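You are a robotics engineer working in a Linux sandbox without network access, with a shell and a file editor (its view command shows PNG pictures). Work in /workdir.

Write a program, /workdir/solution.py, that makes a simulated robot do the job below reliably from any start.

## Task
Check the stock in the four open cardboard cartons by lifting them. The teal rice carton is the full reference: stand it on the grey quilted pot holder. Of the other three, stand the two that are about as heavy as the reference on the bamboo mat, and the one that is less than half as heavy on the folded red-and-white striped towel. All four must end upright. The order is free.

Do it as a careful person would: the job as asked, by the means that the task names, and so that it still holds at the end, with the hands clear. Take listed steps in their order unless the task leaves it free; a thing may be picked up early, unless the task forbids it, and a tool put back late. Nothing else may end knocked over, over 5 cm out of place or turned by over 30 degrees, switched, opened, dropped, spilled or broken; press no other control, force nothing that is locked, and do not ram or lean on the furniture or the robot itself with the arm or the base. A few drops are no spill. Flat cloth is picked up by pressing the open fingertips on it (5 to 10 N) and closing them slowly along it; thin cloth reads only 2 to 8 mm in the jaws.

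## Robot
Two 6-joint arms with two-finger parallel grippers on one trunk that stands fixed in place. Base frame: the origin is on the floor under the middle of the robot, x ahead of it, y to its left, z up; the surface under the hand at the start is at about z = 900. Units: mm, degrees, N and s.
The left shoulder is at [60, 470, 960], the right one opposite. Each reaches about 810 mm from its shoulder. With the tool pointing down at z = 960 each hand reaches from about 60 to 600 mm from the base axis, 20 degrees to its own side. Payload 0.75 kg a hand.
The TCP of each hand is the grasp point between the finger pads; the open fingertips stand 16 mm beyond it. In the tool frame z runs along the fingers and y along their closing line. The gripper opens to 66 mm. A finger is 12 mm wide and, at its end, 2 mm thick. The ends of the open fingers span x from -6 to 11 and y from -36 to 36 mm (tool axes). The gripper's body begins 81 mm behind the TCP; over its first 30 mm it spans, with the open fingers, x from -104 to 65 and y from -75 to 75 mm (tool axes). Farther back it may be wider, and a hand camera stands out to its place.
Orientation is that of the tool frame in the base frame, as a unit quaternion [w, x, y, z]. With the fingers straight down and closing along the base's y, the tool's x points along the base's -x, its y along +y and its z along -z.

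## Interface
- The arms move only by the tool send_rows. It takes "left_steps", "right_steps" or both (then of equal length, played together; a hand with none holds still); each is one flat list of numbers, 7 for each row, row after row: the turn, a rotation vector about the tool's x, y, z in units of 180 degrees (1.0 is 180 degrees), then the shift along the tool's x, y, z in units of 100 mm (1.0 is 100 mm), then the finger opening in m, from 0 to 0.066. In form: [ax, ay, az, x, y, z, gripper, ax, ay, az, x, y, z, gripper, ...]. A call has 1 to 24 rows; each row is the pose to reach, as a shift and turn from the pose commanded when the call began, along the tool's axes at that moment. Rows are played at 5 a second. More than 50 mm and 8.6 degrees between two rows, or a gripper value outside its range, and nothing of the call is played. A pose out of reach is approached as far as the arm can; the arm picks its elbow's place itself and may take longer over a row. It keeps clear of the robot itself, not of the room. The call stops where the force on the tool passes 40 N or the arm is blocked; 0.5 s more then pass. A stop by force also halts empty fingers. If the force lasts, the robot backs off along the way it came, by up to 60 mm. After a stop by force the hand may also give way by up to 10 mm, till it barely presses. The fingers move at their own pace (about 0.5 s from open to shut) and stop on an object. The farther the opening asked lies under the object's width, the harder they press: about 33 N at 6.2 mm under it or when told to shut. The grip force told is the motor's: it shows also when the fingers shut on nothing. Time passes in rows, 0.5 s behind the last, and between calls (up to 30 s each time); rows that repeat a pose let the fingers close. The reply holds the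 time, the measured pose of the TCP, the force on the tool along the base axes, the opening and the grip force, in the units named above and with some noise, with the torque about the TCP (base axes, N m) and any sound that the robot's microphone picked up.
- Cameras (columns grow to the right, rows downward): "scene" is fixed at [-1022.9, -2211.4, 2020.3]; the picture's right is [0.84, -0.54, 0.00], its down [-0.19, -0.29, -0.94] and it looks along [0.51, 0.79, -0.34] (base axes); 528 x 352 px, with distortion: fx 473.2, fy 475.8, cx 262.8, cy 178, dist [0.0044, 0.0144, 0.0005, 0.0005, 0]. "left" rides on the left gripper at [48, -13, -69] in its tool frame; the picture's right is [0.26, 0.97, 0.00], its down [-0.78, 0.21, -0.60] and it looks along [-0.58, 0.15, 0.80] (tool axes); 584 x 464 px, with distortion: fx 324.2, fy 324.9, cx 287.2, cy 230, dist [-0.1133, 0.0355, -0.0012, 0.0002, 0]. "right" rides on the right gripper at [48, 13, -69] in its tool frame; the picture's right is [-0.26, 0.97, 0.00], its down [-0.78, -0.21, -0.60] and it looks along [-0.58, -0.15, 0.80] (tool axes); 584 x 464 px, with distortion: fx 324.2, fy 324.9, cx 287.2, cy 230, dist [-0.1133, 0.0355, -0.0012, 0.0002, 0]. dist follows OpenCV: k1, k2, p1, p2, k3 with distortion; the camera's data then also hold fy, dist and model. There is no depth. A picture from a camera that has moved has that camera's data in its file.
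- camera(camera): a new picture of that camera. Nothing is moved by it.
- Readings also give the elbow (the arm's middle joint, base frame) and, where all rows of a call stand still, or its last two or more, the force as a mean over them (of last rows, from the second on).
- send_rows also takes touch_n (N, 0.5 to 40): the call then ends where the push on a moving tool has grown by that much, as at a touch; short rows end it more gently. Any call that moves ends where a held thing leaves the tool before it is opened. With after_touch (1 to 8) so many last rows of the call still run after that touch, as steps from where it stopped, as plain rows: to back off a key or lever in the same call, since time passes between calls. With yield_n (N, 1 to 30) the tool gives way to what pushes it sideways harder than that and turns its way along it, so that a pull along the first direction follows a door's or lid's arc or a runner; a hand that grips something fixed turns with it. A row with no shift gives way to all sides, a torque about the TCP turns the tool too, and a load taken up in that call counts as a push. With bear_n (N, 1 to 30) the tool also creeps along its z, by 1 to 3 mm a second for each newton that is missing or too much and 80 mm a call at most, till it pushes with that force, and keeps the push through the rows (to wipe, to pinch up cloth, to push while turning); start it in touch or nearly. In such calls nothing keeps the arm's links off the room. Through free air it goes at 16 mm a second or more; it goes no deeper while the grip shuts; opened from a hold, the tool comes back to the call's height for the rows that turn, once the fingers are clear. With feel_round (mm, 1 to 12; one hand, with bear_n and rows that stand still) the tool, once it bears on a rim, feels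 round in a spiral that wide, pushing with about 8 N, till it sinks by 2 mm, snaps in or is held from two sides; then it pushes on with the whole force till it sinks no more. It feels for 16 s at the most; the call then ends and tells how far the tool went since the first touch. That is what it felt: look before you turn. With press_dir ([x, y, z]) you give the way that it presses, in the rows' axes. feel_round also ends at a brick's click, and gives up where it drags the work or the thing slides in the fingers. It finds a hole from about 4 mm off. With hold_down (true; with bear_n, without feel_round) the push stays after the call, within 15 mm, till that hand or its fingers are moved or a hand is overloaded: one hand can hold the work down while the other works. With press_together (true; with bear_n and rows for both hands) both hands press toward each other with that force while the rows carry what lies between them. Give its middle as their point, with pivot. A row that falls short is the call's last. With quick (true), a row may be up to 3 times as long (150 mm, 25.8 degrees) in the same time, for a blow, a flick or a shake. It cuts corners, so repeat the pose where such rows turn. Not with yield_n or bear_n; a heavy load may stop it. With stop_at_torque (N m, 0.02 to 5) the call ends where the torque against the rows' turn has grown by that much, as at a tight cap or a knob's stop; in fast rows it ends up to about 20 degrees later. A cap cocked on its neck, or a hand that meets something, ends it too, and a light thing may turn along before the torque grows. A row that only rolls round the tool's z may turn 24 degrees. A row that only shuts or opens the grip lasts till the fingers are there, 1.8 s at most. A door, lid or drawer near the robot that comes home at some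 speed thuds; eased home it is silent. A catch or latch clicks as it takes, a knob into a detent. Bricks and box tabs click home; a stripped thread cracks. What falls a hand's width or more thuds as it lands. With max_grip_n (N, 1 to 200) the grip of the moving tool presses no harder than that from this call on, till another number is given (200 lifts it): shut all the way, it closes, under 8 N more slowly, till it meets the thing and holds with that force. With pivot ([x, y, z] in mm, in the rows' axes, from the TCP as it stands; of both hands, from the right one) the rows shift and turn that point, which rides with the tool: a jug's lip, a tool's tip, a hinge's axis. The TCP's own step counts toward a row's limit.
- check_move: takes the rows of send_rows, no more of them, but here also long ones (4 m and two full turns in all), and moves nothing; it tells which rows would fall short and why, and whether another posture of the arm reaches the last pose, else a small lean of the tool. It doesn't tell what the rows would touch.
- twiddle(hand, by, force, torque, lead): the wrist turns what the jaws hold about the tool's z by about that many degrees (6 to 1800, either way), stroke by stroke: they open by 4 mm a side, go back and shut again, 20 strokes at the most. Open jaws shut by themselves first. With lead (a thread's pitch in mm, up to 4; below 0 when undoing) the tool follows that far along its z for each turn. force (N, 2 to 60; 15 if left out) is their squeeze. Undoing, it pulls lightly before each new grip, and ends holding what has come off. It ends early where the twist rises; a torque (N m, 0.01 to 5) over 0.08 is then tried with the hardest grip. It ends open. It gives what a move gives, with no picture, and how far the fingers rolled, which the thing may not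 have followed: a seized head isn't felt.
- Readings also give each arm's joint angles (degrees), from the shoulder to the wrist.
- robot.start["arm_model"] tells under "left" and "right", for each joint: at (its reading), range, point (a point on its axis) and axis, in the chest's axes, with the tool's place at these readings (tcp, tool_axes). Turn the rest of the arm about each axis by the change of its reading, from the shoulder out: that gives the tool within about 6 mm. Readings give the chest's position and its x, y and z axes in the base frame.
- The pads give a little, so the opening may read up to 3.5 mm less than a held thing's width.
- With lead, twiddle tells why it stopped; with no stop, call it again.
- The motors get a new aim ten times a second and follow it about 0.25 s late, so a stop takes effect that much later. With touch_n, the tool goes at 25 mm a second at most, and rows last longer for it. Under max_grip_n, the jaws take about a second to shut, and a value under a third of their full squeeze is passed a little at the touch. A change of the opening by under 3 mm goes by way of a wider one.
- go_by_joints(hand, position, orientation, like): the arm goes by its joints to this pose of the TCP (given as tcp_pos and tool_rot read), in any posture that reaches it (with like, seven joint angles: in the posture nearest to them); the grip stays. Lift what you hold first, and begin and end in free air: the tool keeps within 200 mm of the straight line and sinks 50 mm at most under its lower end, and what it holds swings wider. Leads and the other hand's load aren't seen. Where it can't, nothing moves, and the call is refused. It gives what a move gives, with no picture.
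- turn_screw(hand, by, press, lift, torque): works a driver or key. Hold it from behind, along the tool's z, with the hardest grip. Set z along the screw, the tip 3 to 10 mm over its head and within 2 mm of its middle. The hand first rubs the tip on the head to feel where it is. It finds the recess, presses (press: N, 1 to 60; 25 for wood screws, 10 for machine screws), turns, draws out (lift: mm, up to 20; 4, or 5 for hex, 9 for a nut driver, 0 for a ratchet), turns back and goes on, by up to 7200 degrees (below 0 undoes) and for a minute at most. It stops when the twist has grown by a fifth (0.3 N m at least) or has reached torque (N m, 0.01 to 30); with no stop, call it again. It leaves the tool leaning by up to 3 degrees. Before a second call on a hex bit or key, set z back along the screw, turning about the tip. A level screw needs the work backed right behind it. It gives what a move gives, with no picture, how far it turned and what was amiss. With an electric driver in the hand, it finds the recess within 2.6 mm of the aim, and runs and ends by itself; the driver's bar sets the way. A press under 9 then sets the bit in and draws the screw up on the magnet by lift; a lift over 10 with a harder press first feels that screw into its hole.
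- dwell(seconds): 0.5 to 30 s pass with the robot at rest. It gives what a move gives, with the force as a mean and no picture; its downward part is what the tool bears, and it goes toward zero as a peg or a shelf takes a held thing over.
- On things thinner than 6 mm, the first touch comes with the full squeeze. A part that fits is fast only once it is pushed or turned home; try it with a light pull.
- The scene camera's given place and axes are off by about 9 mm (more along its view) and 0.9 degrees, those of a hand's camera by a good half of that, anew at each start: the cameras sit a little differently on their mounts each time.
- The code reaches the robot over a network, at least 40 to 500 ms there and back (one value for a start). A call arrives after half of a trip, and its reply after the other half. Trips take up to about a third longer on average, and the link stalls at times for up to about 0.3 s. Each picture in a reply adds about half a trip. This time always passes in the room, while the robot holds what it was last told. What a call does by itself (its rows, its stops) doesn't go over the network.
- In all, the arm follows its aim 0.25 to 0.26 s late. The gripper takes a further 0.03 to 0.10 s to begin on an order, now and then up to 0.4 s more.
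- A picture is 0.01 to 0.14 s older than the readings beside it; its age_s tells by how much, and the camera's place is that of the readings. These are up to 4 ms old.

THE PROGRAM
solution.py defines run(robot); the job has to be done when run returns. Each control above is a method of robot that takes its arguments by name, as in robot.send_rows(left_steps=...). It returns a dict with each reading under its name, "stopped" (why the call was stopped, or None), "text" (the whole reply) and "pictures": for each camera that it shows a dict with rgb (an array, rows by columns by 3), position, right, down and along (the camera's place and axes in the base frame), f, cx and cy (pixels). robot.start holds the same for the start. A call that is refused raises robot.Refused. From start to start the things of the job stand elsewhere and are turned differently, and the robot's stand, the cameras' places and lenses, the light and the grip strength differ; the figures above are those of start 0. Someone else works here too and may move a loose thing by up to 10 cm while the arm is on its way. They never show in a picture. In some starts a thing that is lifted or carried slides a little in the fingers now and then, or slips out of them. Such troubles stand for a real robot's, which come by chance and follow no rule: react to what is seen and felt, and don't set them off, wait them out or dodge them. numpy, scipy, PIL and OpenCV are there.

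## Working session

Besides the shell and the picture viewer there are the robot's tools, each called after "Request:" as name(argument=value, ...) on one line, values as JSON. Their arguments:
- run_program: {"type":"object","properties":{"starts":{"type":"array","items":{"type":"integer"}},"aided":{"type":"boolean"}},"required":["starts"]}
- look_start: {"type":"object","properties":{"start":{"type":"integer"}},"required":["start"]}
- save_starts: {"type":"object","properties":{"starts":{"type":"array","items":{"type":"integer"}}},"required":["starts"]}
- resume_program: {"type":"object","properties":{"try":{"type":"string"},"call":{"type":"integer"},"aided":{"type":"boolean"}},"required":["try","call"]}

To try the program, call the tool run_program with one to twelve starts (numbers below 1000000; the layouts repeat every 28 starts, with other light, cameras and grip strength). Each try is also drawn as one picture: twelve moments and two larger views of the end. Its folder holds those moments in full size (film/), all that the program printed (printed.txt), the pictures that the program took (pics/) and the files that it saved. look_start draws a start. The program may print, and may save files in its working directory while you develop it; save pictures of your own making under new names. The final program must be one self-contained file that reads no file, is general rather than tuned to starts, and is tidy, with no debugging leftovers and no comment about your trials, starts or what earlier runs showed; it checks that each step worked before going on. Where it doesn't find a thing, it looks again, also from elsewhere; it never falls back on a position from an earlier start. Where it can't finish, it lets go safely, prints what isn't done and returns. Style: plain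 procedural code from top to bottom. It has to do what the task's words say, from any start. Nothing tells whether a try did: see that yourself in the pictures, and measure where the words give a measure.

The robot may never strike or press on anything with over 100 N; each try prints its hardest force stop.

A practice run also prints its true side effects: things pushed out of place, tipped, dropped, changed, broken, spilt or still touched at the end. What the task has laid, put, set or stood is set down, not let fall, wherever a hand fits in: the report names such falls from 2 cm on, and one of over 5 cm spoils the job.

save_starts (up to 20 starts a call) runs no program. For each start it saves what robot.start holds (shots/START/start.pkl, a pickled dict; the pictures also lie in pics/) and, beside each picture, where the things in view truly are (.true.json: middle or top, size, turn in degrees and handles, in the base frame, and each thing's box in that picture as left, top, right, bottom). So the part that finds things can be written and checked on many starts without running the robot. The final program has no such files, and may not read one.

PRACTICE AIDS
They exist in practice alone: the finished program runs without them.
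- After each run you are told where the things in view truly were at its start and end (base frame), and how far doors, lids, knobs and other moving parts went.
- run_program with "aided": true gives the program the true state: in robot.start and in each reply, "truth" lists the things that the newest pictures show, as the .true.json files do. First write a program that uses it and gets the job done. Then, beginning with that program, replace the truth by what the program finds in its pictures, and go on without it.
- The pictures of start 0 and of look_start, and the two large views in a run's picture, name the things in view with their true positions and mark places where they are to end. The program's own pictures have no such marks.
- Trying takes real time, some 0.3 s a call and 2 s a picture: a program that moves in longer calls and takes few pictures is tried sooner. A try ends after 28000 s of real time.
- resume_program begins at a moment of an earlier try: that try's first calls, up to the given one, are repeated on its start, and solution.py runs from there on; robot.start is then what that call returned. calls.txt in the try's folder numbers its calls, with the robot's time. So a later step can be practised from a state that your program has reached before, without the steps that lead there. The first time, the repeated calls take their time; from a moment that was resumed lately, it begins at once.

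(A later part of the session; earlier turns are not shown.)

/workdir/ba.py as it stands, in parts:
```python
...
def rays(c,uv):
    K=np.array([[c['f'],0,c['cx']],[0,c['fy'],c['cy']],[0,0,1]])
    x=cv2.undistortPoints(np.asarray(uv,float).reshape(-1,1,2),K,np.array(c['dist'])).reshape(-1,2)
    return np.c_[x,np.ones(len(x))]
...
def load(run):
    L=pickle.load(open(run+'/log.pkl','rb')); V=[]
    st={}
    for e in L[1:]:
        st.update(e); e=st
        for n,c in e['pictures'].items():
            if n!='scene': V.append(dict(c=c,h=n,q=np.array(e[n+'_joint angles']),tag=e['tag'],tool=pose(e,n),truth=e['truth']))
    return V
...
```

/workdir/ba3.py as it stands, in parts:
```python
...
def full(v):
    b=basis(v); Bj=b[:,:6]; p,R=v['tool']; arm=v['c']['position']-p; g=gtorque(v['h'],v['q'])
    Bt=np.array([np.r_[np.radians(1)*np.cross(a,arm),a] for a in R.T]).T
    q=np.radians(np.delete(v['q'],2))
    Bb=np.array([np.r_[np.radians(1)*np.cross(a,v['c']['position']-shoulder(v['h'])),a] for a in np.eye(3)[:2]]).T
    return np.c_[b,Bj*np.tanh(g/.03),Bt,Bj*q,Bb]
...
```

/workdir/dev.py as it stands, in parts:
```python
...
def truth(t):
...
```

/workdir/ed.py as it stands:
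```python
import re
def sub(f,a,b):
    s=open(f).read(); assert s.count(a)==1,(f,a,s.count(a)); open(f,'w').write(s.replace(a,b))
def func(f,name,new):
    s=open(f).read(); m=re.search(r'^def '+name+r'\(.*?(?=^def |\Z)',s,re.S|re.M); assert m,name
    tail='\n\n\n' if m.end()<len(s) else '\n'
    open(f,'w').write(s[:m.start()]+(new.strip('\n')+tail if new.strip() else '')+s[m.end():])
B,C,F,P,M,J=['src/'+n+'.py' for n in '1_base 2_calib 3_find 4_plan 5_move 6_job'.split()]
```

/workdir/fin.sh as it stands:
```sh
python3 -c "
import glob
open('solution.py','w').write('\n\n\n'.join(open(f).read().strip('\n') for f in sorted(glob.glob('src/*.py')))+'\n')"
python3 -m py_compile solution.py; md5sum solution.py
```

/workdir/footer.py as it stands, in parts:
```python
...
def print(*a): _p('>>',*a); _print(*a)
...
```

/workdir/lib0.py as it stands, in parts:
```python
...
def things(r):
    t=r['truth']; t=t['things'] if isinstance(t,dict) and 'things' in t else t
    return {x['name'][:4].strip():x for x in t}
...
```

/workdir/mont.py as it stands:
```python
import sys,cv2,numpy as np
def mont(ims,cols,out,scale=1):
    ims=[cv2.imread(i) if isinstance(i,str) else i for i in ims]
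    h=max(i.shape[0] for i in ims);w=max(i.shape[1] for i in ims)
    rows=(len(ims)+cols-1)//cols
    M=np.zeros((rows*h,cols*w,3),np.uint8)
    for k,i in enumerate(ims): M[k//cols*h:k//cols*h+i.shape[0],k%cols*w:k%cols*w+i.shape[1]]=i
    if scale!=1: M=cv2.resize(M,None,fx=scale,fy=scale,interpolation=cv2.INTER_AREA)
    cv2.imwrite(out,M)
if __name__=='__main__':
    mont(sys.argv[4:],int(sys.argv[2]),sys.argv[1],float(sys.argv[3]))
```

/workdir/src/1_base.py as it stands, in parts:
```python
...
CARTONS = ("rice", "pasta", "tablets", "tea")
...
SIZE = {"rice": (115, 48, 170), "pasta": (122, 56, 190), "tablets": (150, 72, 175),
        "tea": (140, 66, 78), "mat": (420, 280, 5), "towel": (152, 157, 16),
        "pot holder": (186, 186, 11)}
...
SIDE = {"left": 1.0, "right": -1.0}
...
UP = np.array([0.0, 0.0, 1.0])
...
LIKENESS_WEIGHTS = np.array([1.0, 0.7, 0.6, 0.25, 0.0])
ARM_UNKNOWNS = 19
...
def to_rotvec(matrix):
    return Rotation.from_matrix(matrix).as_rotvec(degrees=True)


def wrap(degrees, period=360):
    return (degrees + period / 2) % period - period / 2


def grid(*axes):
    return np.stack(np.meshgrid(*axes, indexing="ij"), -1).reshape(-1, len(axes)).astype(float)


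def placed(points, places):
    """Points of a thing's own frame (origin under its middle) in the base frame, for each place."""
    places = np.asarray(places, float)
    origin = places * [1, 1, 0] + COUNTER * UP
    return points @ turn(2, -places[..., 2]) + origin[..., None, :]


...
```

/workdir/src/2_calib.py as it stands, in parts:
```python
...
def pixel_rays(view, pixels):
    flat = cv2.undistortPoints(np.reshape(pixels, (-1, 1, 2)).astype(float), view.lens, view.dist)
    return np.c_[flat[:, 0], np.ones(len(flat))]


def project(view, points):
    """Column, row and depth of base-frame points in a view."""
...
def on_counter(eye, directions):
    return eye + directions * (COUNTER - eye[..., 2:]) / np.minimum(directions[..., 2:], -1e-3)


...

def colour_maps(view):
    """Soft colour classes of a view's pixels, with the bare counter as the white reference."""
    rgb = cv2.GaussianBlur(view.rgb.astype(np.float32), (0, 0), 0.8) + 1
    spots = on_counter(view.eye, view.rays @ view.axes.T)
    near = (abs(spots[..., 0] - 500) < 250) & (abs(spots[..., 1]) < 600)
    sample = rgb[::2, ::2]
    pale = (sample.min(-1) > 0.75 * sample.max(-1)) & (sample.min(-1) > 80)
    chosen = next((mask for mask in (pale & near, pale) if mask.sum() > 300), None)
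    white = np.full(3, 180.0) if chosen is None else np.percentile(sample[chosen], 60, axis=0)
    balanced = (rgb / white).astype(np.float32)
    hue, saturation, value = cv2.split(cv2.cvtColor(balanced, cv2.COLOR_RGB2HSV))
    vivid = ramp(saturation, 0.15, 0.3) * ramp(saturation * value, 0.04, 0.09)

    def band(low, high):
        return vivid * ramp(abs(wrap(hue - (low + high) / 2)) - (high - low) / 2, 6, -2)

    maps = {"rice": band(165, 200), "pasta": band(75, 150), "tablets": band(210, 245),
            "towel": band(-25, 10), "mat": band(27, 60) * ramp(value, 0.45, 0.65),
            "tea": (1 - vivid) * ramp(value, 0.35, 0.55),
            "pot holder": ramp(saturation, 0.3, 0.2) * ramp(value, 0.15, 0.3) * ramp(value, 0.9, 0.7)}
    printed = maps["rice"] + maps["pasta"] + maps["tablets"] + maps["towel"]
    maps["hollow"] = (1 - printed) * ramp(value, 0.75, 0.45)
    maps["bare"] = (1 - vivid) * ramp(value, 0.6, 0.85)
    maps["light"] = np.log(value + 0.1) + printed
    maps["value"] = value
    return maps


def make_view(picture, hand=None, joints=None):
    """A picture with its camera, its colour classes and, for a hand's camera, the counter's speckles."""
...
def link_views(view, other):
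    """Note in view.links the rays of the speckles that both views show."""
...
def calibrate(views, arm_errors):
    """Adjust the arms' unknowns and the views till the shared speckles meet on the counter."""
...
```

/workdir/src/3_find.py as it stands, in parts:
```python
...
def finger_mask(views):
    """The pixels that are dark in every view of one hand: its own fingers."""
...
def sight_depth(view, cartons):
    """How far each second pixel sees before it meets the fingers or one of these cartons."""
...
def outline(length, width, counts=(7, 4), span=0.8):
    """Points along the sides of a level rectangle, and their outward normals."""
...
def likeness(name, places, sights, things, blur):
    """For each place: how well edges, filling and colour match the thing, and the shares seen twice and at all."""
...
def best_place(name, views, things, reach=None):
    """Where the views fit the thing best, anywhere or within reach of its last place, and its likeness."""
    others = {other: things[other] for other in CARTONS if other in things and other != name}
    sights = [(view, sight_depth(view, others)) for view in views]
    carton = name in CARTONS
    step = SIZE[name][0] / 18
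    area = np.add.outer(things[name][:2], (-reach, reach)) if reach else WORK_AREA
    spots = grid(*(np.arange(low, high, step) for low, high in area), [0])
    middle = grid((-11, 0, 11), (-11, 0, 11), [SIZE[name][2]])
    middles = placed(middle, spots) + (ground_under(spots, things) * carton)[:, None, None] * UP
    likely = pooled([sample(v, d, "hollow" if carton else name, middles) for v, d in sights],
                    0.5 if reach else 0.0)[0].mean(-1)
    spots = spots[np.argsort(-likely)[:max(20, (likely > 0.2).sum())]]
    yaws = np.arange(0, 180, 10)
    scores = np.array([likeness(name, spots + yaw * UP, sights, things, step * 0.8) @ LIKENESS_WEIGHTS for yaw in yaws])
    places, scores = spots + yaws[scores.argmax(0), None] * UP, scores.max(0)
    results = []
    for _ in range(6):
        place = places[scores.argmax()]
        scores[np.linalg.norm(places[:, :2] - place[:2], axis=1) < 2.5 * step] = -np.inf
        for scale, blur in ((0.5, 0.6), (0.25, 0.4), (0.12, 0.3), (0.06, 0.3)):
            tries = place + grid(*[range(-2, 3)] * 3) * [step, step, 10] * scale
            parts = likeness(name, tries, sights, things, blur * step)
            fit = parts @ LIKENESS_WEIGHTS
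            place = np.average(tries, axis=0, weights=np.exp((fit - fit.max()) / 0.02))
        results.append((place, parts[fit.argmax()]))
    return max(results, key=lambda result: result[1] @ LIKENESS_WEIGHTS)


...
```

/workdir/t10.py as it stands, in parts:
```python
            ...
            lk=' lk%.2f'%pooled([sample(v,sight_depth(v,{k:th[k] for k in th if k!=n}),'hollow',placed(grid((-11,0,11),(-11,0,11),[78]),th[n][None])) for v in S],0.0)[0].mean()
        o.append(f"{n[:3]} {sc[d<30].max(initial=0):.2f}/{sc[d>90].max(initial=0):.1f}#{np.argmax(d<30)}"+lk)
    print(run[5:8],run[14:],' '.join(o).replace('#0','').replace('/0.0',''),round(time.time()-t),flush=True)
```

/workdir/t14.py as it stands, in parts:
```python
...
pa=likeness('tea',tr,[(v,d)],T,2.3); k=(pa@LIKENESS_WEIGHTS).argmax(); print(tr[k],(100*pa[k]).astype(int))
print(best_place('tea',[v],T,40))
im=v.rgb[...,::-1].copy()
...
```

View /workdir/v/c518.png

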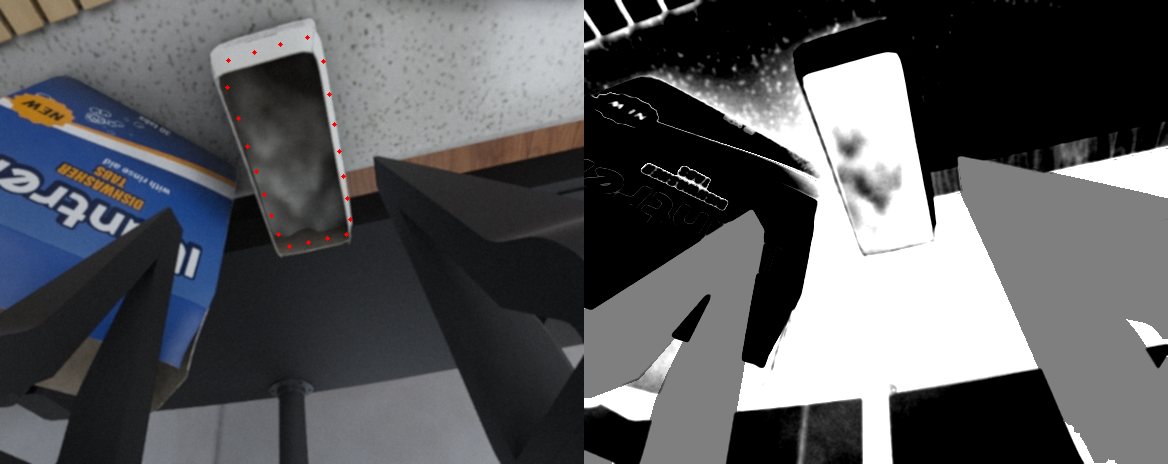

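```bash
cd /workdir && cp -r src v/src_030 && python3 - <<'E'
from ed import *
sub(F,'''    results = []
    for _ in range(6):
        place = places[scores.argmax()]
        scores[np.linalg.norm(places[:, :2] - place[:2], axis=1) < 2.5 * step] = -np.inf
        for scale''','''    seeds = [things[name]] if reach else []
    for _ in range(6):
        seeds.append(places[scores.argmax()])
        scores[np.linalg.norm(places[:, :2] - seeds[-1][:2], axis=1) < 2.5 * step] = -np.inf
    results = []
    for place in seeds:
        for scale''')
sub(C,'''def colour_maps(view):
    """Soft colour classes of a view's pixels, with the bare counter as the white reference."""
    rgb = cv2.GaussianBlur(view.rgb.astype(np.float32), (0, 0), 0.8) + 1
    spots = on_counter(view.eye, view.rays @ view.axes.T)
    near = (abs(spots[..., 0] - 500) < 250) & (abs(spots[..., 1]) < 600)
    sample = rgb[::2, ::2]
    pale = (sample.min(-1) > 0.75 * sample.max(-1)) & (sample.min(-1) > 80)
    chosen = next((mask for mask in (pale & near, pale) if mask.sum() > 300), None)
    white = np.full(3, 180.0) if chosen is None else np.percentile(sample[chosen], 60, axis=0)
    balanced = (rgb / white).astype(np.float32)
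''','''def counter_colour(view, rgb):
    """The colour of the bare counter. Under a blue cast wood looks pale too, but less blue than the counter."""
    spots = on_counter(view.eye, view.rays @ view.axes.T)
    near = (abs(spots[..., 0] - 500) < 250) & (abs(spots[..., 1]) < 600)
    pixels = rgb[::2, ::2]
    pale = (pixels.min(-1) > 0.75 * pixels.max(-1)) & (pixels.min(-1) > 80)
    for chosen in (pixels[pale & near], pixels[pale]):
        if len(chosen) > 300:
            blueness = chosen[:, 2] / chosen[:, 0]
            return np.percentile(chosen[blueness > 0.86 * np.percentile(blueness, 85)], 60, axis=0)
    return np.full(3, 180.0)


def colour_maps(view):
    """Soft colour classes of a view's pixels, with the bare counter as the white reference."""
    rgb = cv2.GaussianBlur(view.rgb.astype(np.float32), (0, 0), 0.8) + 1
    balanced = (rgb / counter_colour(view, rgb)).astype(np.float32)
''')
E
cat > t15.py <<'E'
from dev import *
out=[]
for f in sorted(glob.glob('runs/0[123]*/log.pkl')):
    if int(f[5:8])<18: continue
    L=pickle.load(open(f,'rb')); rays=None; D=[]; W={'left':[],'right':[]}
    for e in L:
        for n,c in e['pictures'].items():
            if n=='scene' or e['tag']=='start': continue
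            v=SimpleNamespace(rgb=np.asarray(c['rgb']),lens=np.array([[c['f'],0,c['cx']],[0,c.get('fy',c['f']),c['cy']],[0,0,1]]),dist=np.array(c.get('dist',np.zeros(5)),float),eye=np.array(c['position'],float),axes=np.array([c['right'],c['down'],c['along']]).T)
            if rays is None:
                r,k=np.mgrid[:v.rgb.shape[0]:2,:v.rgb.shape[1]:2]; rays=pixel_rays(v,np.stack([k,r],-1)).reshape(r.shape+(3,))
            v.rays=rays
            rgb=cv2.GaussianBlur(v.rgb.astype(np.float32),(0,0),.8)+1
            spots=on_counter(v.eye,v.rays@v.axes.T); near=(abs(spots[...,0]-500)<250)&(abs(spots[...,1])<600); s=rgb[::2,::2]
            pale=(s.min(-1)>.75*s.max(-1))&(s.min(-1)>80)
            ch=next((m for m in (pale&near,pale) if m.sum()>300),None)
            old=np.full(3,180.) if ch is None else np.percentile(s[ch],60,axis=0)
            new=counter_colour(v,rgb)
            W[n].append((old[2]/old[0],new[2]/new[0],e['tag']=='survey',abs(new/old-1).max()))
    o=''
    for h in W:
        a=np.array(W[h]); 
        if not len(a): continue
        s=a[a[:,2]>0]; m=np.median(s[:,1])
        o+=f" {h[0]} tint {m:.2f} old {a[:,0].min()/m:.2f}-{a[:,0].max()/m:.2f} new {a[:,1].min()/m:.2f}-{a[:,1].max()/m:.2f} ch {(a[:,3]>.03).sum()}/{len(a)}"
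    print(f[5:8],f[14:-8],o,flush=True)
E
python3 t15.py > v/t15.txt; wc -l v/t15.txt; grep -v "ch 0/.*ch 0/" v/t15.txt; echo; awk '{print $5; print $14}' v/t15.txt | sort -n | awk '{a[NR]=$1} END{print a[1],a[2],a[3],a[int(NR/2)],a[NR-2],a[NR-1],a[NR]}'; awk '{print $9; print $18}' v/t15.txt | sort | head -12 | tr '\n' ' '; awk '{print $9; print $18}' v/t15.txt | sort -t- -k2 | tail -8| tr '\n' ' '
```

```text
61 v/t15.txt
018 23  l tint 0.91 old 0.98-1.05 new 0.99-1.07 ch 3/41 r tint 0.89 old 0.97-1.02 new 0.97-1.02 ch 0/29
018 24  l tint 0.97 old 0.97-1.04 new 1.00-1.05 ch 3/29 r tint 1.14 old 0.91-1.01 new 0.96-1.02 ch 12/29
018 26  l tint 0.98 old 0.97-1.00 new 0.99-1.00 ch 0/29 r tint 0.96 old 0.97-1.03 new 0.99-1.04 ch 1/41
018 3  l tint 1.04 old 0.96-1.00 new 0.99-1.00 ch 0/25 r tint 1.01 old 0.94-1.03 new 1.00-1.03 ch 2/33
018 8  l tint 0.98 old 0.98-1.04 new 0.99-1.05 ch 0/29 r tint 0.99 old 0.98-1.01 new 0.99-1.02 ch 1/29
019 11  l tint 1.00 old 0.98-1.00 new 1.00-1.00 ch 2/25 r tint 0.96 old 0.91-1.04 new 0.99-1.04 ch 2/33
019 12  l tint 0.94 old 0.97-1.07 new 0.99-1.08 ch 2/29 r tint 0.91 old 0.99-1.03 new 1.00-1.03 ch 0/29
019 15  l tint 0.90 old 0.99-1.01 new 0.99-1.01 ch 0/25 r tint 0.89 old 0.97-1.06 new 0.99-1.06 ch 1/33
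019 17  l tint 0.92 old 0.99-1.01 new 0.99-1.01 ch 0/29 r tint 0.96 old 0.89-1.05 new 0.98-1.05 ch 3/40
019 21  l tint 0.93 old 0.99-1.01 new 0.99-1.01 ch 0/25 r tint 0.98 old 0.85-1.04 new 0.99-1.04 ch 1/33
019 25  l tint 0.93 old 0.99-1.03 new 0.99-1.05 ch 1/29 r tint 1.03 old 0.90-1.03 new 0.91-1.03 ch 1/29
019 44  l tint 0.91 old 0.99-1.07 new 1.00-1.08 ch 0/29 r tint 0.95 old 0.98-1.02 new 0.99-1.03 ch 1/29
020 11  l tint 1.00 old 0.98-1.00 new 1.00-1.00 ch 2/23 r tint 0.96 old 0.98-1.03 new 0.99-1.05 ch 0/29
020 28  l tint 0.96 old 0.85-1.00 new 0.99-1.01 ch 2/31 r tint 0.85 old 0.99-1.01 new 0.99-1.01 ch 0/29
020 30  l tint 0.98 old 0.98-1.01 new 0.99-1.02 ch 0/25 r tint 1.01 old 0.98-1.00 new 1.00-1.01 ch 1/25
020 34  l tint 1.01 old 0.94-1.00 new 0.99-1.01 ch 6/37 r tint 0.95 old 0.94-1.01 new 0.99-1.04 ch 5/37
021 6  l tint 1.01 old 0.98-1.00 new 1.00-1.00 ch 1/41 r tint 0.98 old 0.94-1.00 new 0.99-1.02 ch 10/50
022 101  l tint 0.99 old 0.98-1.03 new 0.99-1.03 ch 0/25 r tint 0.94 old 0.96-1.02 new 0.99-1.04 ch 2/25
022 103  l tint 0.98 old 0.98-1.00 new 1.00-1.00 ch 2/25 r tint 0.96 old 0.98-1.01 new 0.99-1.01 ch 0/25
022 104  l tint 0.84 old 1.00-1.00 new 1.00-1.00 ch 0/27 r tint 0.98 old 0.90-1.00 new 0.98-1.01 ch 3/36
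022 105  l tint 1.03 old 0.95-1.00 new 1.00-1.01 ch 3/23 r tint 0.94 old 0.90-1.00 new 0.99-1.02 ch 1/27
022 108  l tint 1.07 old 0.90-1.00 new 0.99-1.01 ch 14/33 r tint 1.04 old 0.95-1.00 new 0.99-1.01 ch 2/37
022 110  l tint 0.90 old 0.99-1.00 new 0.99-1.00 ch 0/27 r tint 0.90 old 0.97-1.01 new 0.99-1.01 ch 1/33
022 111  l tint 0.85 old 0.99-1.01 new 0.99-1.01 ch 0/39 r tint 0.92 old 0.98-1.01 new 0.99-1.01 ch 1/41
023 107  l tint 0.90 old 0.98-1.02 new 0.99-1.03 ch 0/37 r tint 0.96 old 0.94-1.01 new 0.98-1.01 ch 1/34
023 111  l tint 0.86 old 0.99-1.01 new 0.99-1.01 ch 0/25 r tint 0.92 old 0.98-1.01 new 0.99-1.01 ch 1/25
023 112  l tint 1.02 old 0.82-1.00 new 1.00-1.00 ch 3/29 r tint 1.04 old 0.89-1.00 new 0.99-1.02 ch 4/31
023 117  l tint 0.93 old 1.00-1.00 new 1.00-1.00 ch 0/25 r tint 0.99 old 0.95-1.00 new 1.00-1.02 ch 1/25
023 118  l tint 0.98 old 0.98-1.00 new 0.99-1.01 ch 1/27 r tint 0.97 old 0.98-1.02 new 0.99-1.04 ch 0/25
023 121  l tint 0.99 old 0.90-1.08 new 0.98-1.08 ch 7/27 r tint 0.90 old 1.00-1.01 new 1.00-1.01 ch 0/23
027 300  l tint nan old nan-nan new nan-nan ch 1/1 r tint nan old nan-nan new nan-nan ch 1/1
028 3  l tint nan old nan-nan new nan-nan ch 0/1 r tint nan old nan-nan new nan-nan ch 1/1
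028 300  l tint nan old nan-nan new nan-nan ch 1/1 r tint nan old nan-nan new nan-nan ch 1/1
031 518  l tint 1.11 old 0.78-1.02 new 0.99-1.03 ch 7/9 r tint 1.01 old 0.96-1.00 new 0.99-1.01 ch 1/9
032 433  l tint 1.02 old 0.89-1.00 new 1.00-1.00 ch 2/41 r tint 1.01 old 0.97-1.00 new 0.99-1.01 ch 0/39
032 518  l tint 1.11 old 0.78-1.02 new 0.99-1.03 ch 34/49 r tint 1.01 old 0.80-1.01 new 0.99-1.02 ch 3/52

nan nan nan 0.93 1.11 1.11 1.14
0.91-1.03 0.96-1.02 0.96-1.04 0.97-1.02 0.98-1.01 0.98-1.01 0.98-1.01 0.98-1.02 0.98-1.03 0.98-1.05 0.98-1.08 0.99-1.00 nan-nan nan-nan nan-nan nan-nan nan-nan nan-nan nan-nan nan-nan 
numpy/_core/fromnumeric.py:3860: RuntimeWarning: Mean of empty slice.
  return _methods._mean(a, axis=axis, dtype=dtype,
numpy/_core/_methods.py:144: RuntimeWarning: invalid value encountered in divide
  ret = ret.dtype.type(ret / rcount)
```

```bash
cd /workdir && sed -i "s/^print(best_place('tea',\[v\],T,40))/T['tea']=np.array([339.5,-126.2,.4]); print(best_place('tea',[v],T,40), find('tea',[v],T,40))/" t14.py && python3 t14.py | tail -2; (timeout 560 python3 t10.py 0 018 019 020 022 023 025 031 > v/t10n_0.txt 2>&1 & timeout 560 python3 t10.py 1 018 019 020 022 023 025 031 > v/t10n_1.txt 2>&1; wait); python3 - <<'E'
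import re,glob,numpy as np
def rd(p):
    o={}
    for f in glob.glob(p):
        for l in open(f):
            w=l.split()
            for m in re.finditer(r'([a-z]{3}) (\d\.\d\d)(?:/(\d\.\d))?',l): o[(w[0],w[1],m[1])]=(float(m[2]),float(m[3] or 0))
    return o
a,b=rd('v/t10_?.txt'),rd('v/t10n_?.txt'); print(len(a),len(b))
for n in 'pas tab ric tea tow pot mat'.split():
    ks=[k for k in b if k[2]==n]; c=[k for k in ks if k in a]
    print(n,'old min',min(a[k][0] for k in c),'new min',min(b[k][0] for k in ks),'false max',max(a[k][1] for k in c),max(b[k][1] for k in ks),'delta',np.round([min(b[k][0]-a[k][0] for k in c),max(b[k][0]-a[k][0] for k in c)],2))
E
grep -h "^031" v/t10n_?.txt
```

```text
[ 338. -128.    0.] [ 66  84  77   0 100]
(array([ 338.6, -128.3,   -0.1]), array([0.7, 0.8, 0.8, 0. , 1. ])) [ 338.6 -128.3   -0.1]
350 357
pas old min 2.04 new min 2.04 false max 1.3 1.3 delta [-0.03  0.01]
tab old min 2.08 new min 2.08 false max 1.4 1.3 delta [-0.02  0.03]
ric old min 2.04 new min 2.04 false max 1.6 1.6 delta [-0.03  0.01]
tea old min 2.17 new min 2.17 false max 1.9 1.9 delta [-0.01  0.01]
tow old min 1.76 new min 1.76 false max 0.0 1.4 delta [-0.18  0.02]
pot old min 1.61 new min 1.59 false max 1.5 1.4 delta [-0.24  0.03]
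mat old min 1.74 new min 1.88 false max 1.7 1.7 delta [-0.01  0.22]
031 518 pas 2.15 tab 2.29 ric 2.27 tea 2.27/1.7 lk0.91 tow 2.11 pot 1.69 mat 2.40/1.6 13
```

```bash
cd /workdir && cat > cmp10.py <<'E'
import re,glob,numpy as np,sys
def rd(p):
    o={}
    for f in glob.glob(p):
        for l in open(f):
            w=l.split()
            for m in re.finditer(r'([a-z]{3}) (\d\.\d\d)(?:/(\d\.\d))?',l): o[(w[0],w[1],m[1])]=(float(m[2]),float(m[3] or 0))
    return o
a,b=rd('v/t10_?.txt'),rd('v/t10n_?.txt')
for k in sorted(b):
    if k in a and abs(a[k][0]-b[k][0])>.04: print(k,a[k],b[k])
print(sorted((b[k][0],k[1]) for k in b if k[2]=='pot')[:12])
E
python3 cmp10.py
```

```text
('018', '24', 'mat') (1.9, 1.4) (2.05, 1.4)
('018', '3', 'mat') (2.33, 1.6) (2.41, 1.6)
('020', '30', 'mat') (2.2, 1.6) (2.25, 1.6)
('020', '34', 'mat') (1.74, 1.5) (1.88, 1.5)
('022', '102', 'pot') (1.83, 0.0) (1.59, 0.0)
('022', '105', 'mat') (2.09, 1.6) (2.2, 1.4)
('022', '108', 'mat') (2.04, 1.6) (2.26, 1.6)
('023', '112', 'mat') (2.3, 1.6) (2.43, 1.7)
('023', '120', 'tow') (2.16, 0.0) (1.98, 0.0)
('023', '121', 'mat') (2.38, 1.6) (2.42, 1.6)
[(1.59, '102'), (1.61, '107'), (1.62, '107'), (1.64, '103'), (1.65, '118'), (1.66, '105'), (1.67, '23'), (1.68, '21'), (1.68, '34'), (1.69, '518'), (1.7, '100'), (1.71, '15')]
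```

```bash
cd /workdir && cat > t16.py <<'E'
from dev import *
import dev
cv2.setNumThreads(1)
def go(run,names):
    L=pickle.load(open(run+'/log.pkl','rb')); st={}; S=[]
    for e in L:
        st.update(e)
        for n,c in e['pictures'].items():
            if n!='scene' and e['tag']=='survey' and len(S)<8:
                v=dev.make_view(c,n,np.delete(st[n+'_joint angles'],2)); v.truth=truth(e['truth'])
                for o in S: link_views(v,o)
                S.append(v)
    calibrate(S,{h:np.zeros(ARM_UNKNOWNS) for h in SIDE})
    for h in SIDE:
        m=finger_mask([v for v in S if v.hand==h])
        for v in S:
            if v.hand==h: v.hidden=m
    T={}; [T.update(v.truth) for v in S]; th={}
    print(run,[len(v.links) for v in S])
    for n in sorted(SIZE,key=lambda n:-SIZE[n][2]):
        th[n],s=best_place(n,S,th)
        d=th[n]-T[n]; d[2]=wrap(d[2],90)
        if n in names: print('  ',n,d,(s*100).astype(int))
r,n=[('runs/022_start102','pot holder'),('runs/023_start120','towel')][int(sys.argv[1])]
go(r,n)
exec(open('v/src_030/2_calib.py').read(),dev.__dict__)
go(r,n)
E
python3 t16.py 0 > v/a0.txt & python3 t16.py 1 > v/a1.txt; wait; cat v/a0.txt v/a1.txt; ls -la v/t10_?.txt v/src_030/; diff -r src v/src_030 | head -5
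```

```text
runs/022_start102 [0, 1, 2, 3, 3, 4, 6, 7]
   pot holder [  6.2  -5.6 -15.6] [ 26  92  74  87 100]
runs/022_start102 [0, 1, 2, 3, 3, 4, 6, 7]
   pot holder [-8.4  1.5  0.3] [56 92 69 82 92]
runs/023_start120 [0, 1, 2, 3, 2, 3, 6, 7]
   towel [-4.2  2.2  0.5] [ 49  99  90 100 100]
runs/023_start120 [0, 1, 2, 3, 2, 3, 6, 7]
   towel [-3.3 -1.1  0.4] [ 63  99  96 100 100]
-rw-r--r-- 1 agent agent 2427 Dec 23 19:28 v/t10_0.txt
-rw-r--r-- 1 agent agent 2434 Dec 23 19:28 v/t10_1.txt

v/src_030/:
total 72
drwxr-xr-x 2 agent agent  4096 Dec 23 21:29 .
drwxr-xr-x 3 agent agent  4096 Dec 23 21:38 ..
-rw-r--r-- 1 agent agent  5411 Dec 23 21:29 1_base.py
-rw-r--r-- 1 agent agent  9327 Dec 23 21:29 2_calib.py
-rw-r--r-- 1 agent agent  7564 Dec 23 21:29 3_find.py
-rw-r--r-- 1 agent agent 13345 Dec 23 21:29 4_plan.py
-rw-r--r-- 1 agent agent  6397 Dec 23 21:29 5_move.py
-rw-r--r-- 1 agent agent 11638 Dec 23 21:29 6_job.py
diff -r src/2_calib.py v/src_030/2_calib.py
51,63d50
< def counter_colour(view, rgb):
<     """The colour of the bare counter. Under a blue cast wood looks pale too, but less blue than the counter."""
<     spots = on_counter(view.eye, view.rays @ view.axes.T)
```

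```bash
cd /workdir && cat > t16.py <<'E'
from dev import *
import dev
cv2.setNumThreads(1)
def go(run,name):
    L=pickle.load(open(run+'/log.pkl','rb')); st={}; S=[]
    for e in L:
        st.update(e)
        for n,c in e['pictures'].items():
            if n!='scene' and e['tag']=='survey' and len(S)<8:
                v=dev.make_view(c,n,np.delete(st[n+'_joint angles'],2)); v.truth=truth(e['truth'])
                for o in S: link_views(v,o)
                S.append(v)
    calibrate(S,{h:np.zeros(ARM_UNKNOWNS) for h in SIDE})
    for h in SIDE:
        m=finger_mask([v for v in S if v.hand==h])
        for v in S:
            if v.hand==h: v.hidden=m
    T={}; [T.update(v.truth) for v in S]; th={}
    print(run,[[len(l[1]) for l in v.links] for v in S])
    print(' own',np.array([abs(v.own_error).max() for v in S]),'hidden',[round(v.hidden.mean(),2) for v in S[::4]])
    sights=[(v,sight_depth(v,{k:T[k] for k in CARTONS})) for v in S]
    tr=T[name]+grid(range(-16,17,2),range(-16,17,2),range(-4,5,2))
    for s in [sights]+[[x] for x in sights]:
        pa=likeness(name,tr,s,T,SIZE[name][0]/60); k=(pa@LIKENESS_WEIGHTS).argmax()
        if pa[k,4]>0: print('  ',len(s),s[0][0].hand,tr[k]-T[name],(100*pa[k]).astype(int))
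    return S
r,n=[('runs/022_start102','pot holder'),('runs/023_start120','towel')][int(sys.argv[1])]
A=go(r,n)
exec(open('v/src_030/2_calib.py').read(),dev.__dict__)
B=go(r,n)
for a,b in zip(A,B): print(a.eye-b.eye,to_rotvec(a.axes@b.axes.T),round(float(np.median(a.maps['value']/b.maps['value'])),3))
E
python3 t16.py 0 > v/a0.txt & python3 t16.py 1 > v/a1.txt; wait; cat v/a0.txt v/a1.txt
```

```text
runs/022_start102 [[], [55], [31, 54], [39, 48, 60], [24, 50, 53], [32, 51, 51, 60], [43, 55, 56, 59, 56, 59], [27, 38, 55, 56, 58, 60, 57]]
 own [0.5 0.5 0.3 0.3 0.5 0.5 0.5 0.6] hidden [np.float64(0.16), np.float64(0.25)]
   8 left [-8.  2.  0.] [55 90 69 82 92]
   1 left [-8.  2.  0.] [57 80 68  0 87]
   1 left [-8.  2.  0.] [49 95 67  0 87]
runs/022_start102 [[], [55], [30, 55], [38, 49, 60], [24, 51, 53], [32, 51, 50, 60], [43, 55, 56, 58, 56, 59], [23, 38, 55, 56, 58, 60, 57]]
 own [0.5 0.6 0.3 0.4 0.4 0.4 0.4 0.5] hidden [np.float64(0.16), np.float64(0.25)]
   8 left [-8.  2.  0.] [54 89 69 82 92]
   1 left [-8.  2.  0.] [57 78 69  0 87]
   1 left [-8.  2.  0.] [49 95 67  0 87]
[0.1 0.3 0.4] [-0.   0.1  0. ] 0.992
[-0.3  0.2  0.1] [0. 0. 0.] 0.998
[-0.4  0.2 -0.1] [ 0. -0.  0.] 0.997
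[-0.3  0.3  0. ] [-0. -0.  0.] 0.997
[-0.2  0.2 -0.1] [ 0. -0.  0.] 1.0
[-0.   0.4  0.1] [-0.  0.  0.] 1.0
[-0.   0.3  0.1] [-0.  0.  0.] 1.0
[-0.1  0.3  0.1] [-0.  0.  0.] 1.0
runs/023_start120 [[], [54], [53, 55], [47, 59, 54], [42, 43], [56, 58, 56], [23, 38, 52, 49, 53, 52], [31, 41, 43, 52, 56, 52, 55]]
 own [0.3 0.5 0.9 0.9 0.2 0.6 0.3 0.3] hidden [np.float64(0.1), np.float64(0.26)]
   8 left [-4. -2.  0.] [ 61  99  96 100 100]
   1 left [-2.  8.  2.] [68 97 69  0 92]
   1 left [-2. 12.  0.] [59 81 71  0 55]
   1 right [-4. -2.  0.] [ 82  97  97   0 100]
   1 right [-2.  0.  0.] [ 82  97  97   0 100]
   1 right [0. 4. 2.] [48 81 69  0 52]
   1 right [-2.  6.  0.] [68 93 81  0 70]
runs/023_start120 [[], [57], [53, 51], [47, 55, 60], [41, 43], [56, 56, 56], [23, 36, 52, 57, 53, 52], [31, 41, 57, 47, 56, 52, 57]]
 own [0.3 0.2 0.9 1.  0.2 0.6 0.2 0.3] hidden [np.float64(0.1), np.float64(0.26)]
   8 left [-4. -2.  0.] [ 61  99  96 100 100]
   1 left [0. 8. 2.] [66 97 71  0 92]
   1 left [-2. 14.  0.] [58 81 71  0 55]
   1 right [-4. -2.  0.] [ 83  97  97   0 100]
   1 right [-2.  0.  0.] [ 82  97  97   0 100]
   1 right [ 0.  4. -2.] [49 81 68  0 52]
   1 right [-2.  6.  0.] [69 93 81  0 70]
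[-0.1  0.4 -0. ] [-0.  0.  0.] 0.998
[ 0.1 -0.3 -0. ] [0. 0. 0.] 0.995
[-0.3  0.3 -0.1] [-0. -0. -0.] 0.999
[-0.2  0.4 -0.2] [-0. -0. -0.] 0.989
[-0.5 -0.2 -0.5] [ 0.1 -0.  -0. ] 0.999
[-0.6  0.2  0.2] [-0. -0. -0.] 1.0
[-0.5  0.2 -0. ] [-0. -0.  0.] 1.0
[-0.6  0.1 -0.2] [-0. -0.  0.] 0.999
```

```bash
cd /workdir && grep -c "#" v/t10n_?.txt; grep -ho "[a-z]* [0-9./]*#[0-9]" v/t10n_?.txt; cat > t17.py <<'E'
from dev import *
def load(run):
    L=pickle.load(open(run+'/log.pkl','rb')); st={}; S=[]
    for e in L:
        st.update(e)
        for n,c in e['pictures'].items():
            if n!='scene' and e['tag']=='survey' and len(S)<8:
                v=make_view(c,n,np.delete(st[n+'_joint angles'],2)); v.truth=truth(e['truth'])
                for o in S: link_views(v,o)
                S.append(v)
    calibrate(S,{h:np.zeros(ARM_UNKNOWNS) for h in SIDE})
    for h in SIDE:
        m=finger_mask([v for v in S if v.hand==h])
        for v in S:
            if v.hand==h: v.hidden=m
    T={}; [T.update(v.truth) for v in S]
    return S,T
if __name__=='__main__':
    S,T=load('runs/022_start102'); name='pot holder'; print(T[name])
    sights=[(v,sight_depth(v,{k:T[k] for k in CARTONS})) for v in S]
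    for blur in (8.3,6.2,4.1,3.1):
        o=[]
        for y in range(-25,16,5):
            tr=T[name]+grid(range(-20,21,4),range(-20,21,4),[y]); f=likeness(name,tr,sights,T,blur)@LIKENESS_WEIGHTS; o.append('%d:%.2f'%(y,f.max()))
        print(blur,*o)
    ims=[]
    for v in S[:2]:
        im=v.rgb[...,::-1].copy()
        for p,c in ((T[name]+[-8,2,0],(0,255,0)),(T[name]+[6.2,-5.6,-15.6],(0,0,255))):
            u,w,_=project(v,placed(outline(186,186,(10,10),.75)[0]+11*UP,p))
            for a,b in zip(u,w): cv2.circle(im,(int(a),int(b)),1,c,-1)
        ims.append(im)
    cv2.imwrite('v/p102.png',np.hstack(ims))
E
python3 t17.py
```

```text
v/t10n_0.txt:0
v/t10n_1.txt:0
[382.4 526.3 -53. ]
8.3 -25:1.56 -20:1.63 -15:1.66 -10:1.60 -5:1.61 0:1.70 5:1.60 10:1.50 15:1.47
6.2 -25:1.52 -20:1.58 -15:1.61 -10:1.58 -5:1.63 0:1.67 5:1.58 10:1.47 15:1.46
4.1 -25:1.49 -20:1.54 -15:1.59 -10:1.48 -5:1.55 0:1.79 5:1.54 10:1.47 15:1.43
3.1 -25:1.45 -20:1.51 -15:1.55 -10:1.45 -5:1.49 0:1.76 5:1.50 10:1.43 15:1.40
```

View /workdir/v/p102.png

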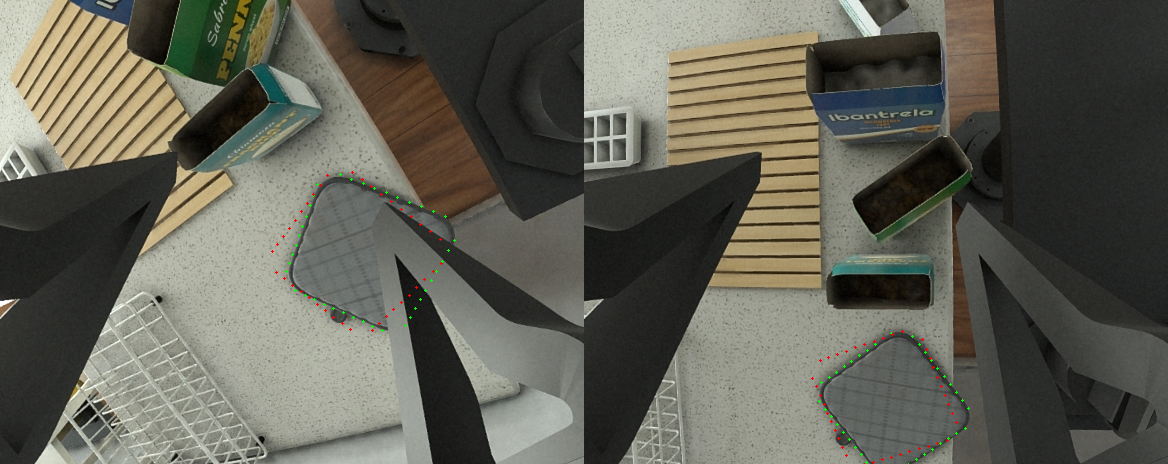

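```bash
cd /workdir && python3 - <<'E'
from ed import *
sub(F,'''    yaws = np.arange(0, 180, 10)
    scores = np.array([likeness(name, spots + yaw * UP, sights, things, step * 0.8) @ LIKENESS_WEIGHTS for yaw in yaws])
    places, scores = spots + yaws[scores.argmax(0), None] * UP, scores.max(0)
    seeds = [things[name]] if reach else []
    for _ in range(6):
        seeds.append(places[scores.argmax()])
        scores[np.linalg.norm(places[:, :2] - seeds[-1][:2], axis=1) < 2.5 * step] = -np.inf
''','''    by_yaw = [spots + yaw * UP for yaw in range(0, 180, 10)]
    places = np.vstack(by_yaw)
    scores = np.vstack([likeness(name, tries, sights, things, step * 0.8) for tries in by_yaw]) @ LIKENESS_WEIGHTS
    seeds = [things[name]] if reach else []
    for _ in range(10):
        seeds.append(places[scores.argmax()])
        scores[np.linalg.norm((places - seeds[-1]) / [step, step, 7], axis=1) < 2.5] = -np.inf
''')
E
sed -i 's/        o.append(f"{n\[:3\]}/        er=th[n]-T[n]; er[2]=wrap(er[2],90); lk+=(" E%s"%er if abs(er[2])>4 or abs(er[:2]).max()>12 else "")\n        o.append(f"{n[:3]}/' t10.py
python3 t14.py | tail -1
(python3 t10.py 0 018 019 020 022 023 025 031 > v/t10n_0.txt 2>&1 & python3 t10.py 1 018 019 020 022 023 025 031 > v/t10n_1.txt 2>&1; wait); python3 cmp10.py; grep -h "#\|E\[" v/t10n_?.txt
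```

```text
(array([ 338.6, -128.3,   -0.1]), array([0.7, 0.8, 0.8, 0. , 1. ])) [ 338.6 -128.3   -0.1]
('018', '24', 'mat') (1.9, 1.4) (2.05, 1.5)
('018', '3', 'mat') (2.33, 1.6) (2.41, 1.6)
('019', '21', 'tow') (2.11, 0.0) (2.18, 0.0)
('019', '27', 'tow') (1.94, 0.0) (2.05, 0.0)
('019', '44', 'tow') (1.86, 0.0) (2.19, 0.0)
('020', '28', 'pot') (1.71, 0.0) (1.76, 0.0)
('020', '30', 'mat') (2.2, 1.6) (2.25, 1.6)
('020', '34', 'mat') (1.74, 1.5) (1.88, 0.0)
('020', '34', 'tow') (1.93, 0.0) (2.05, 0.0)
('020', '46', 'tow') (2.05, 0.0) (2.12, 0.0)
('022', '101', 'tow') (1.93, 0.0) (2.17, 0.0)
('022', '102', 'tow') (1.99, 0.0) (2.15, 0.0)
('022', '104', 'tow') (1.91, 0.0) (2.11, 0.0)
('022', '105', 'mat') (2.09, 1.6) (2.2, 1.5)
('022', '105', 'tow') (2.06, 0.0) (2.18, 0.0)
('022', '106', 'tow') (1.91, 0.0) (2.06, 0.0)
('022', '108', 'mat') (2.04, 1.6) (2.26, 1.6)
('023', '112', 'mat') (2.3, 1.6) (2.43, 1.7)
('023', '117', 'tow') (2.02, 0.0) (2.34, 0.0)
('023', '121', 'mat') (2.38, 1.6) (2.42, 1.6)
[(1.61, '107'), (1.62, '107'), (1.64, '103'), (1.65, '118'), (1.66, '105'), (1.68, '23'), (1.68, '34'), (1.7, '100'), (1.7, '21'), (1.7, '518'), (1.71, '15'), (1.71, '3')]
023 121 pas 2.35 E[  5.1 -12.6  -0.8] tab 2.41 ric 2.31/1.4 tea 2.35/1.7 lk0.95 E[  3.3 -13.   -0.4] tow 2.00 pot 1.75 mat 2.42/1.6 17
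018 26 pas 2.35 tab 2.40 ric 2.33 tea 2.32/1.8 lk0.86 tow 1.77 E[ 5.  14.1  0. ] pot 1.78 mat 2.27/1.6 12
```

```bash
cd /workdir && sh fin.sh && awk 'length>120' solution.py | wc -l && diff v/final_030.py solution.py
```

```text
a38574bd6e9bceed15931e3299c53d22  solution.py
0
185a186,198
> def counter_colour(view, rgb):
>     """The colour of the bare counter. Under a blue cast wood looks pale too, but less blue than the counter."""
>     spots = on_counter(view.eye, view.rays @ view.axes.T)
>     near = (abs(spots[..., 0] - 500) < 250) & (abs(spots[..., 1]) < 600)
>     pixels = rgb[::2, ::2]
>     pale = (pixels.min(-1) > 0.75 * pixels.max(-1)) & (pixels.min(-1) > 80)
>     for chosen in (pixels[pale & near], pixels[pale]):
>         if len(chosen) > 300:
>             blueness = chosen[:, 2] / chosen[:, 0]
>             return np.percentile(chosen[blueness > 0.86 * np.percentile(blueness, 85)], 60, axis=0)
>     return np.full(3, 180.0)
> 
> 
189,195c202
<     spots = on_counter(view.eye, view.rays @ view.axes.T)
<     near = (abs(spots[..., 0] - 500) < 250) & (abs(spots[..., 1]) < 600)
<     sample = rgb[::2, ::2]
<     pale = (sample.min(-1) > 0.75 * sample.max(-1)) & (sample.min(-1) > 80)
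<     chosen = next((mask for mask in (pale & near, pale) if mask.sum() > 300), None)
<     white = np.full(3, 180.0) if chosen is None else np.percentile(sample[chosen], 60, axis=0)
<     balanced = (rgb / white).astype(np.float32)
---
>     balanced = (rgb / counter_colour(view, rgb)).astype(np.float32)
420,422c427,433
<     yaws = np.arange(0, 180, 10)
<     scores = np.array([likeness(name, spots + yaw * UP, sights, things, step * 0.8) @ LIKENESS_WEIGHTS for yaw in yaws])
<     places, scores = spots + yaws[scores.argmax(0), None] * UP, scores.max(0)
---
>     by_yaw = [spots + yaw * UP for yaw in range(0, 180, 10)]
>     places = np.vstack(by_yaw)
>     scores = np.vstack([likeness(name, tries, sights, things, step * 0.8) for tries in by_yaw]) @ LIKENESS_WEIGHTS
>     seeds = [things[name]] if reach else []
>     for _ in range(10):
>         seeds.append(places[scores.argmax()])
>         scores[np.linalg.norm((places - seeds[-1]) / [step, step, 7], axis=1) < 2.5] = -np.inf
424,426c435
<     for _ in range(6):
<         place = places[scores.argmax()]
<         scores[np.linalg.norm(places[:, :2] - place[:2], axis=1) < 2.5 * step] = -np.inf
---
>     for place in seeds:
```

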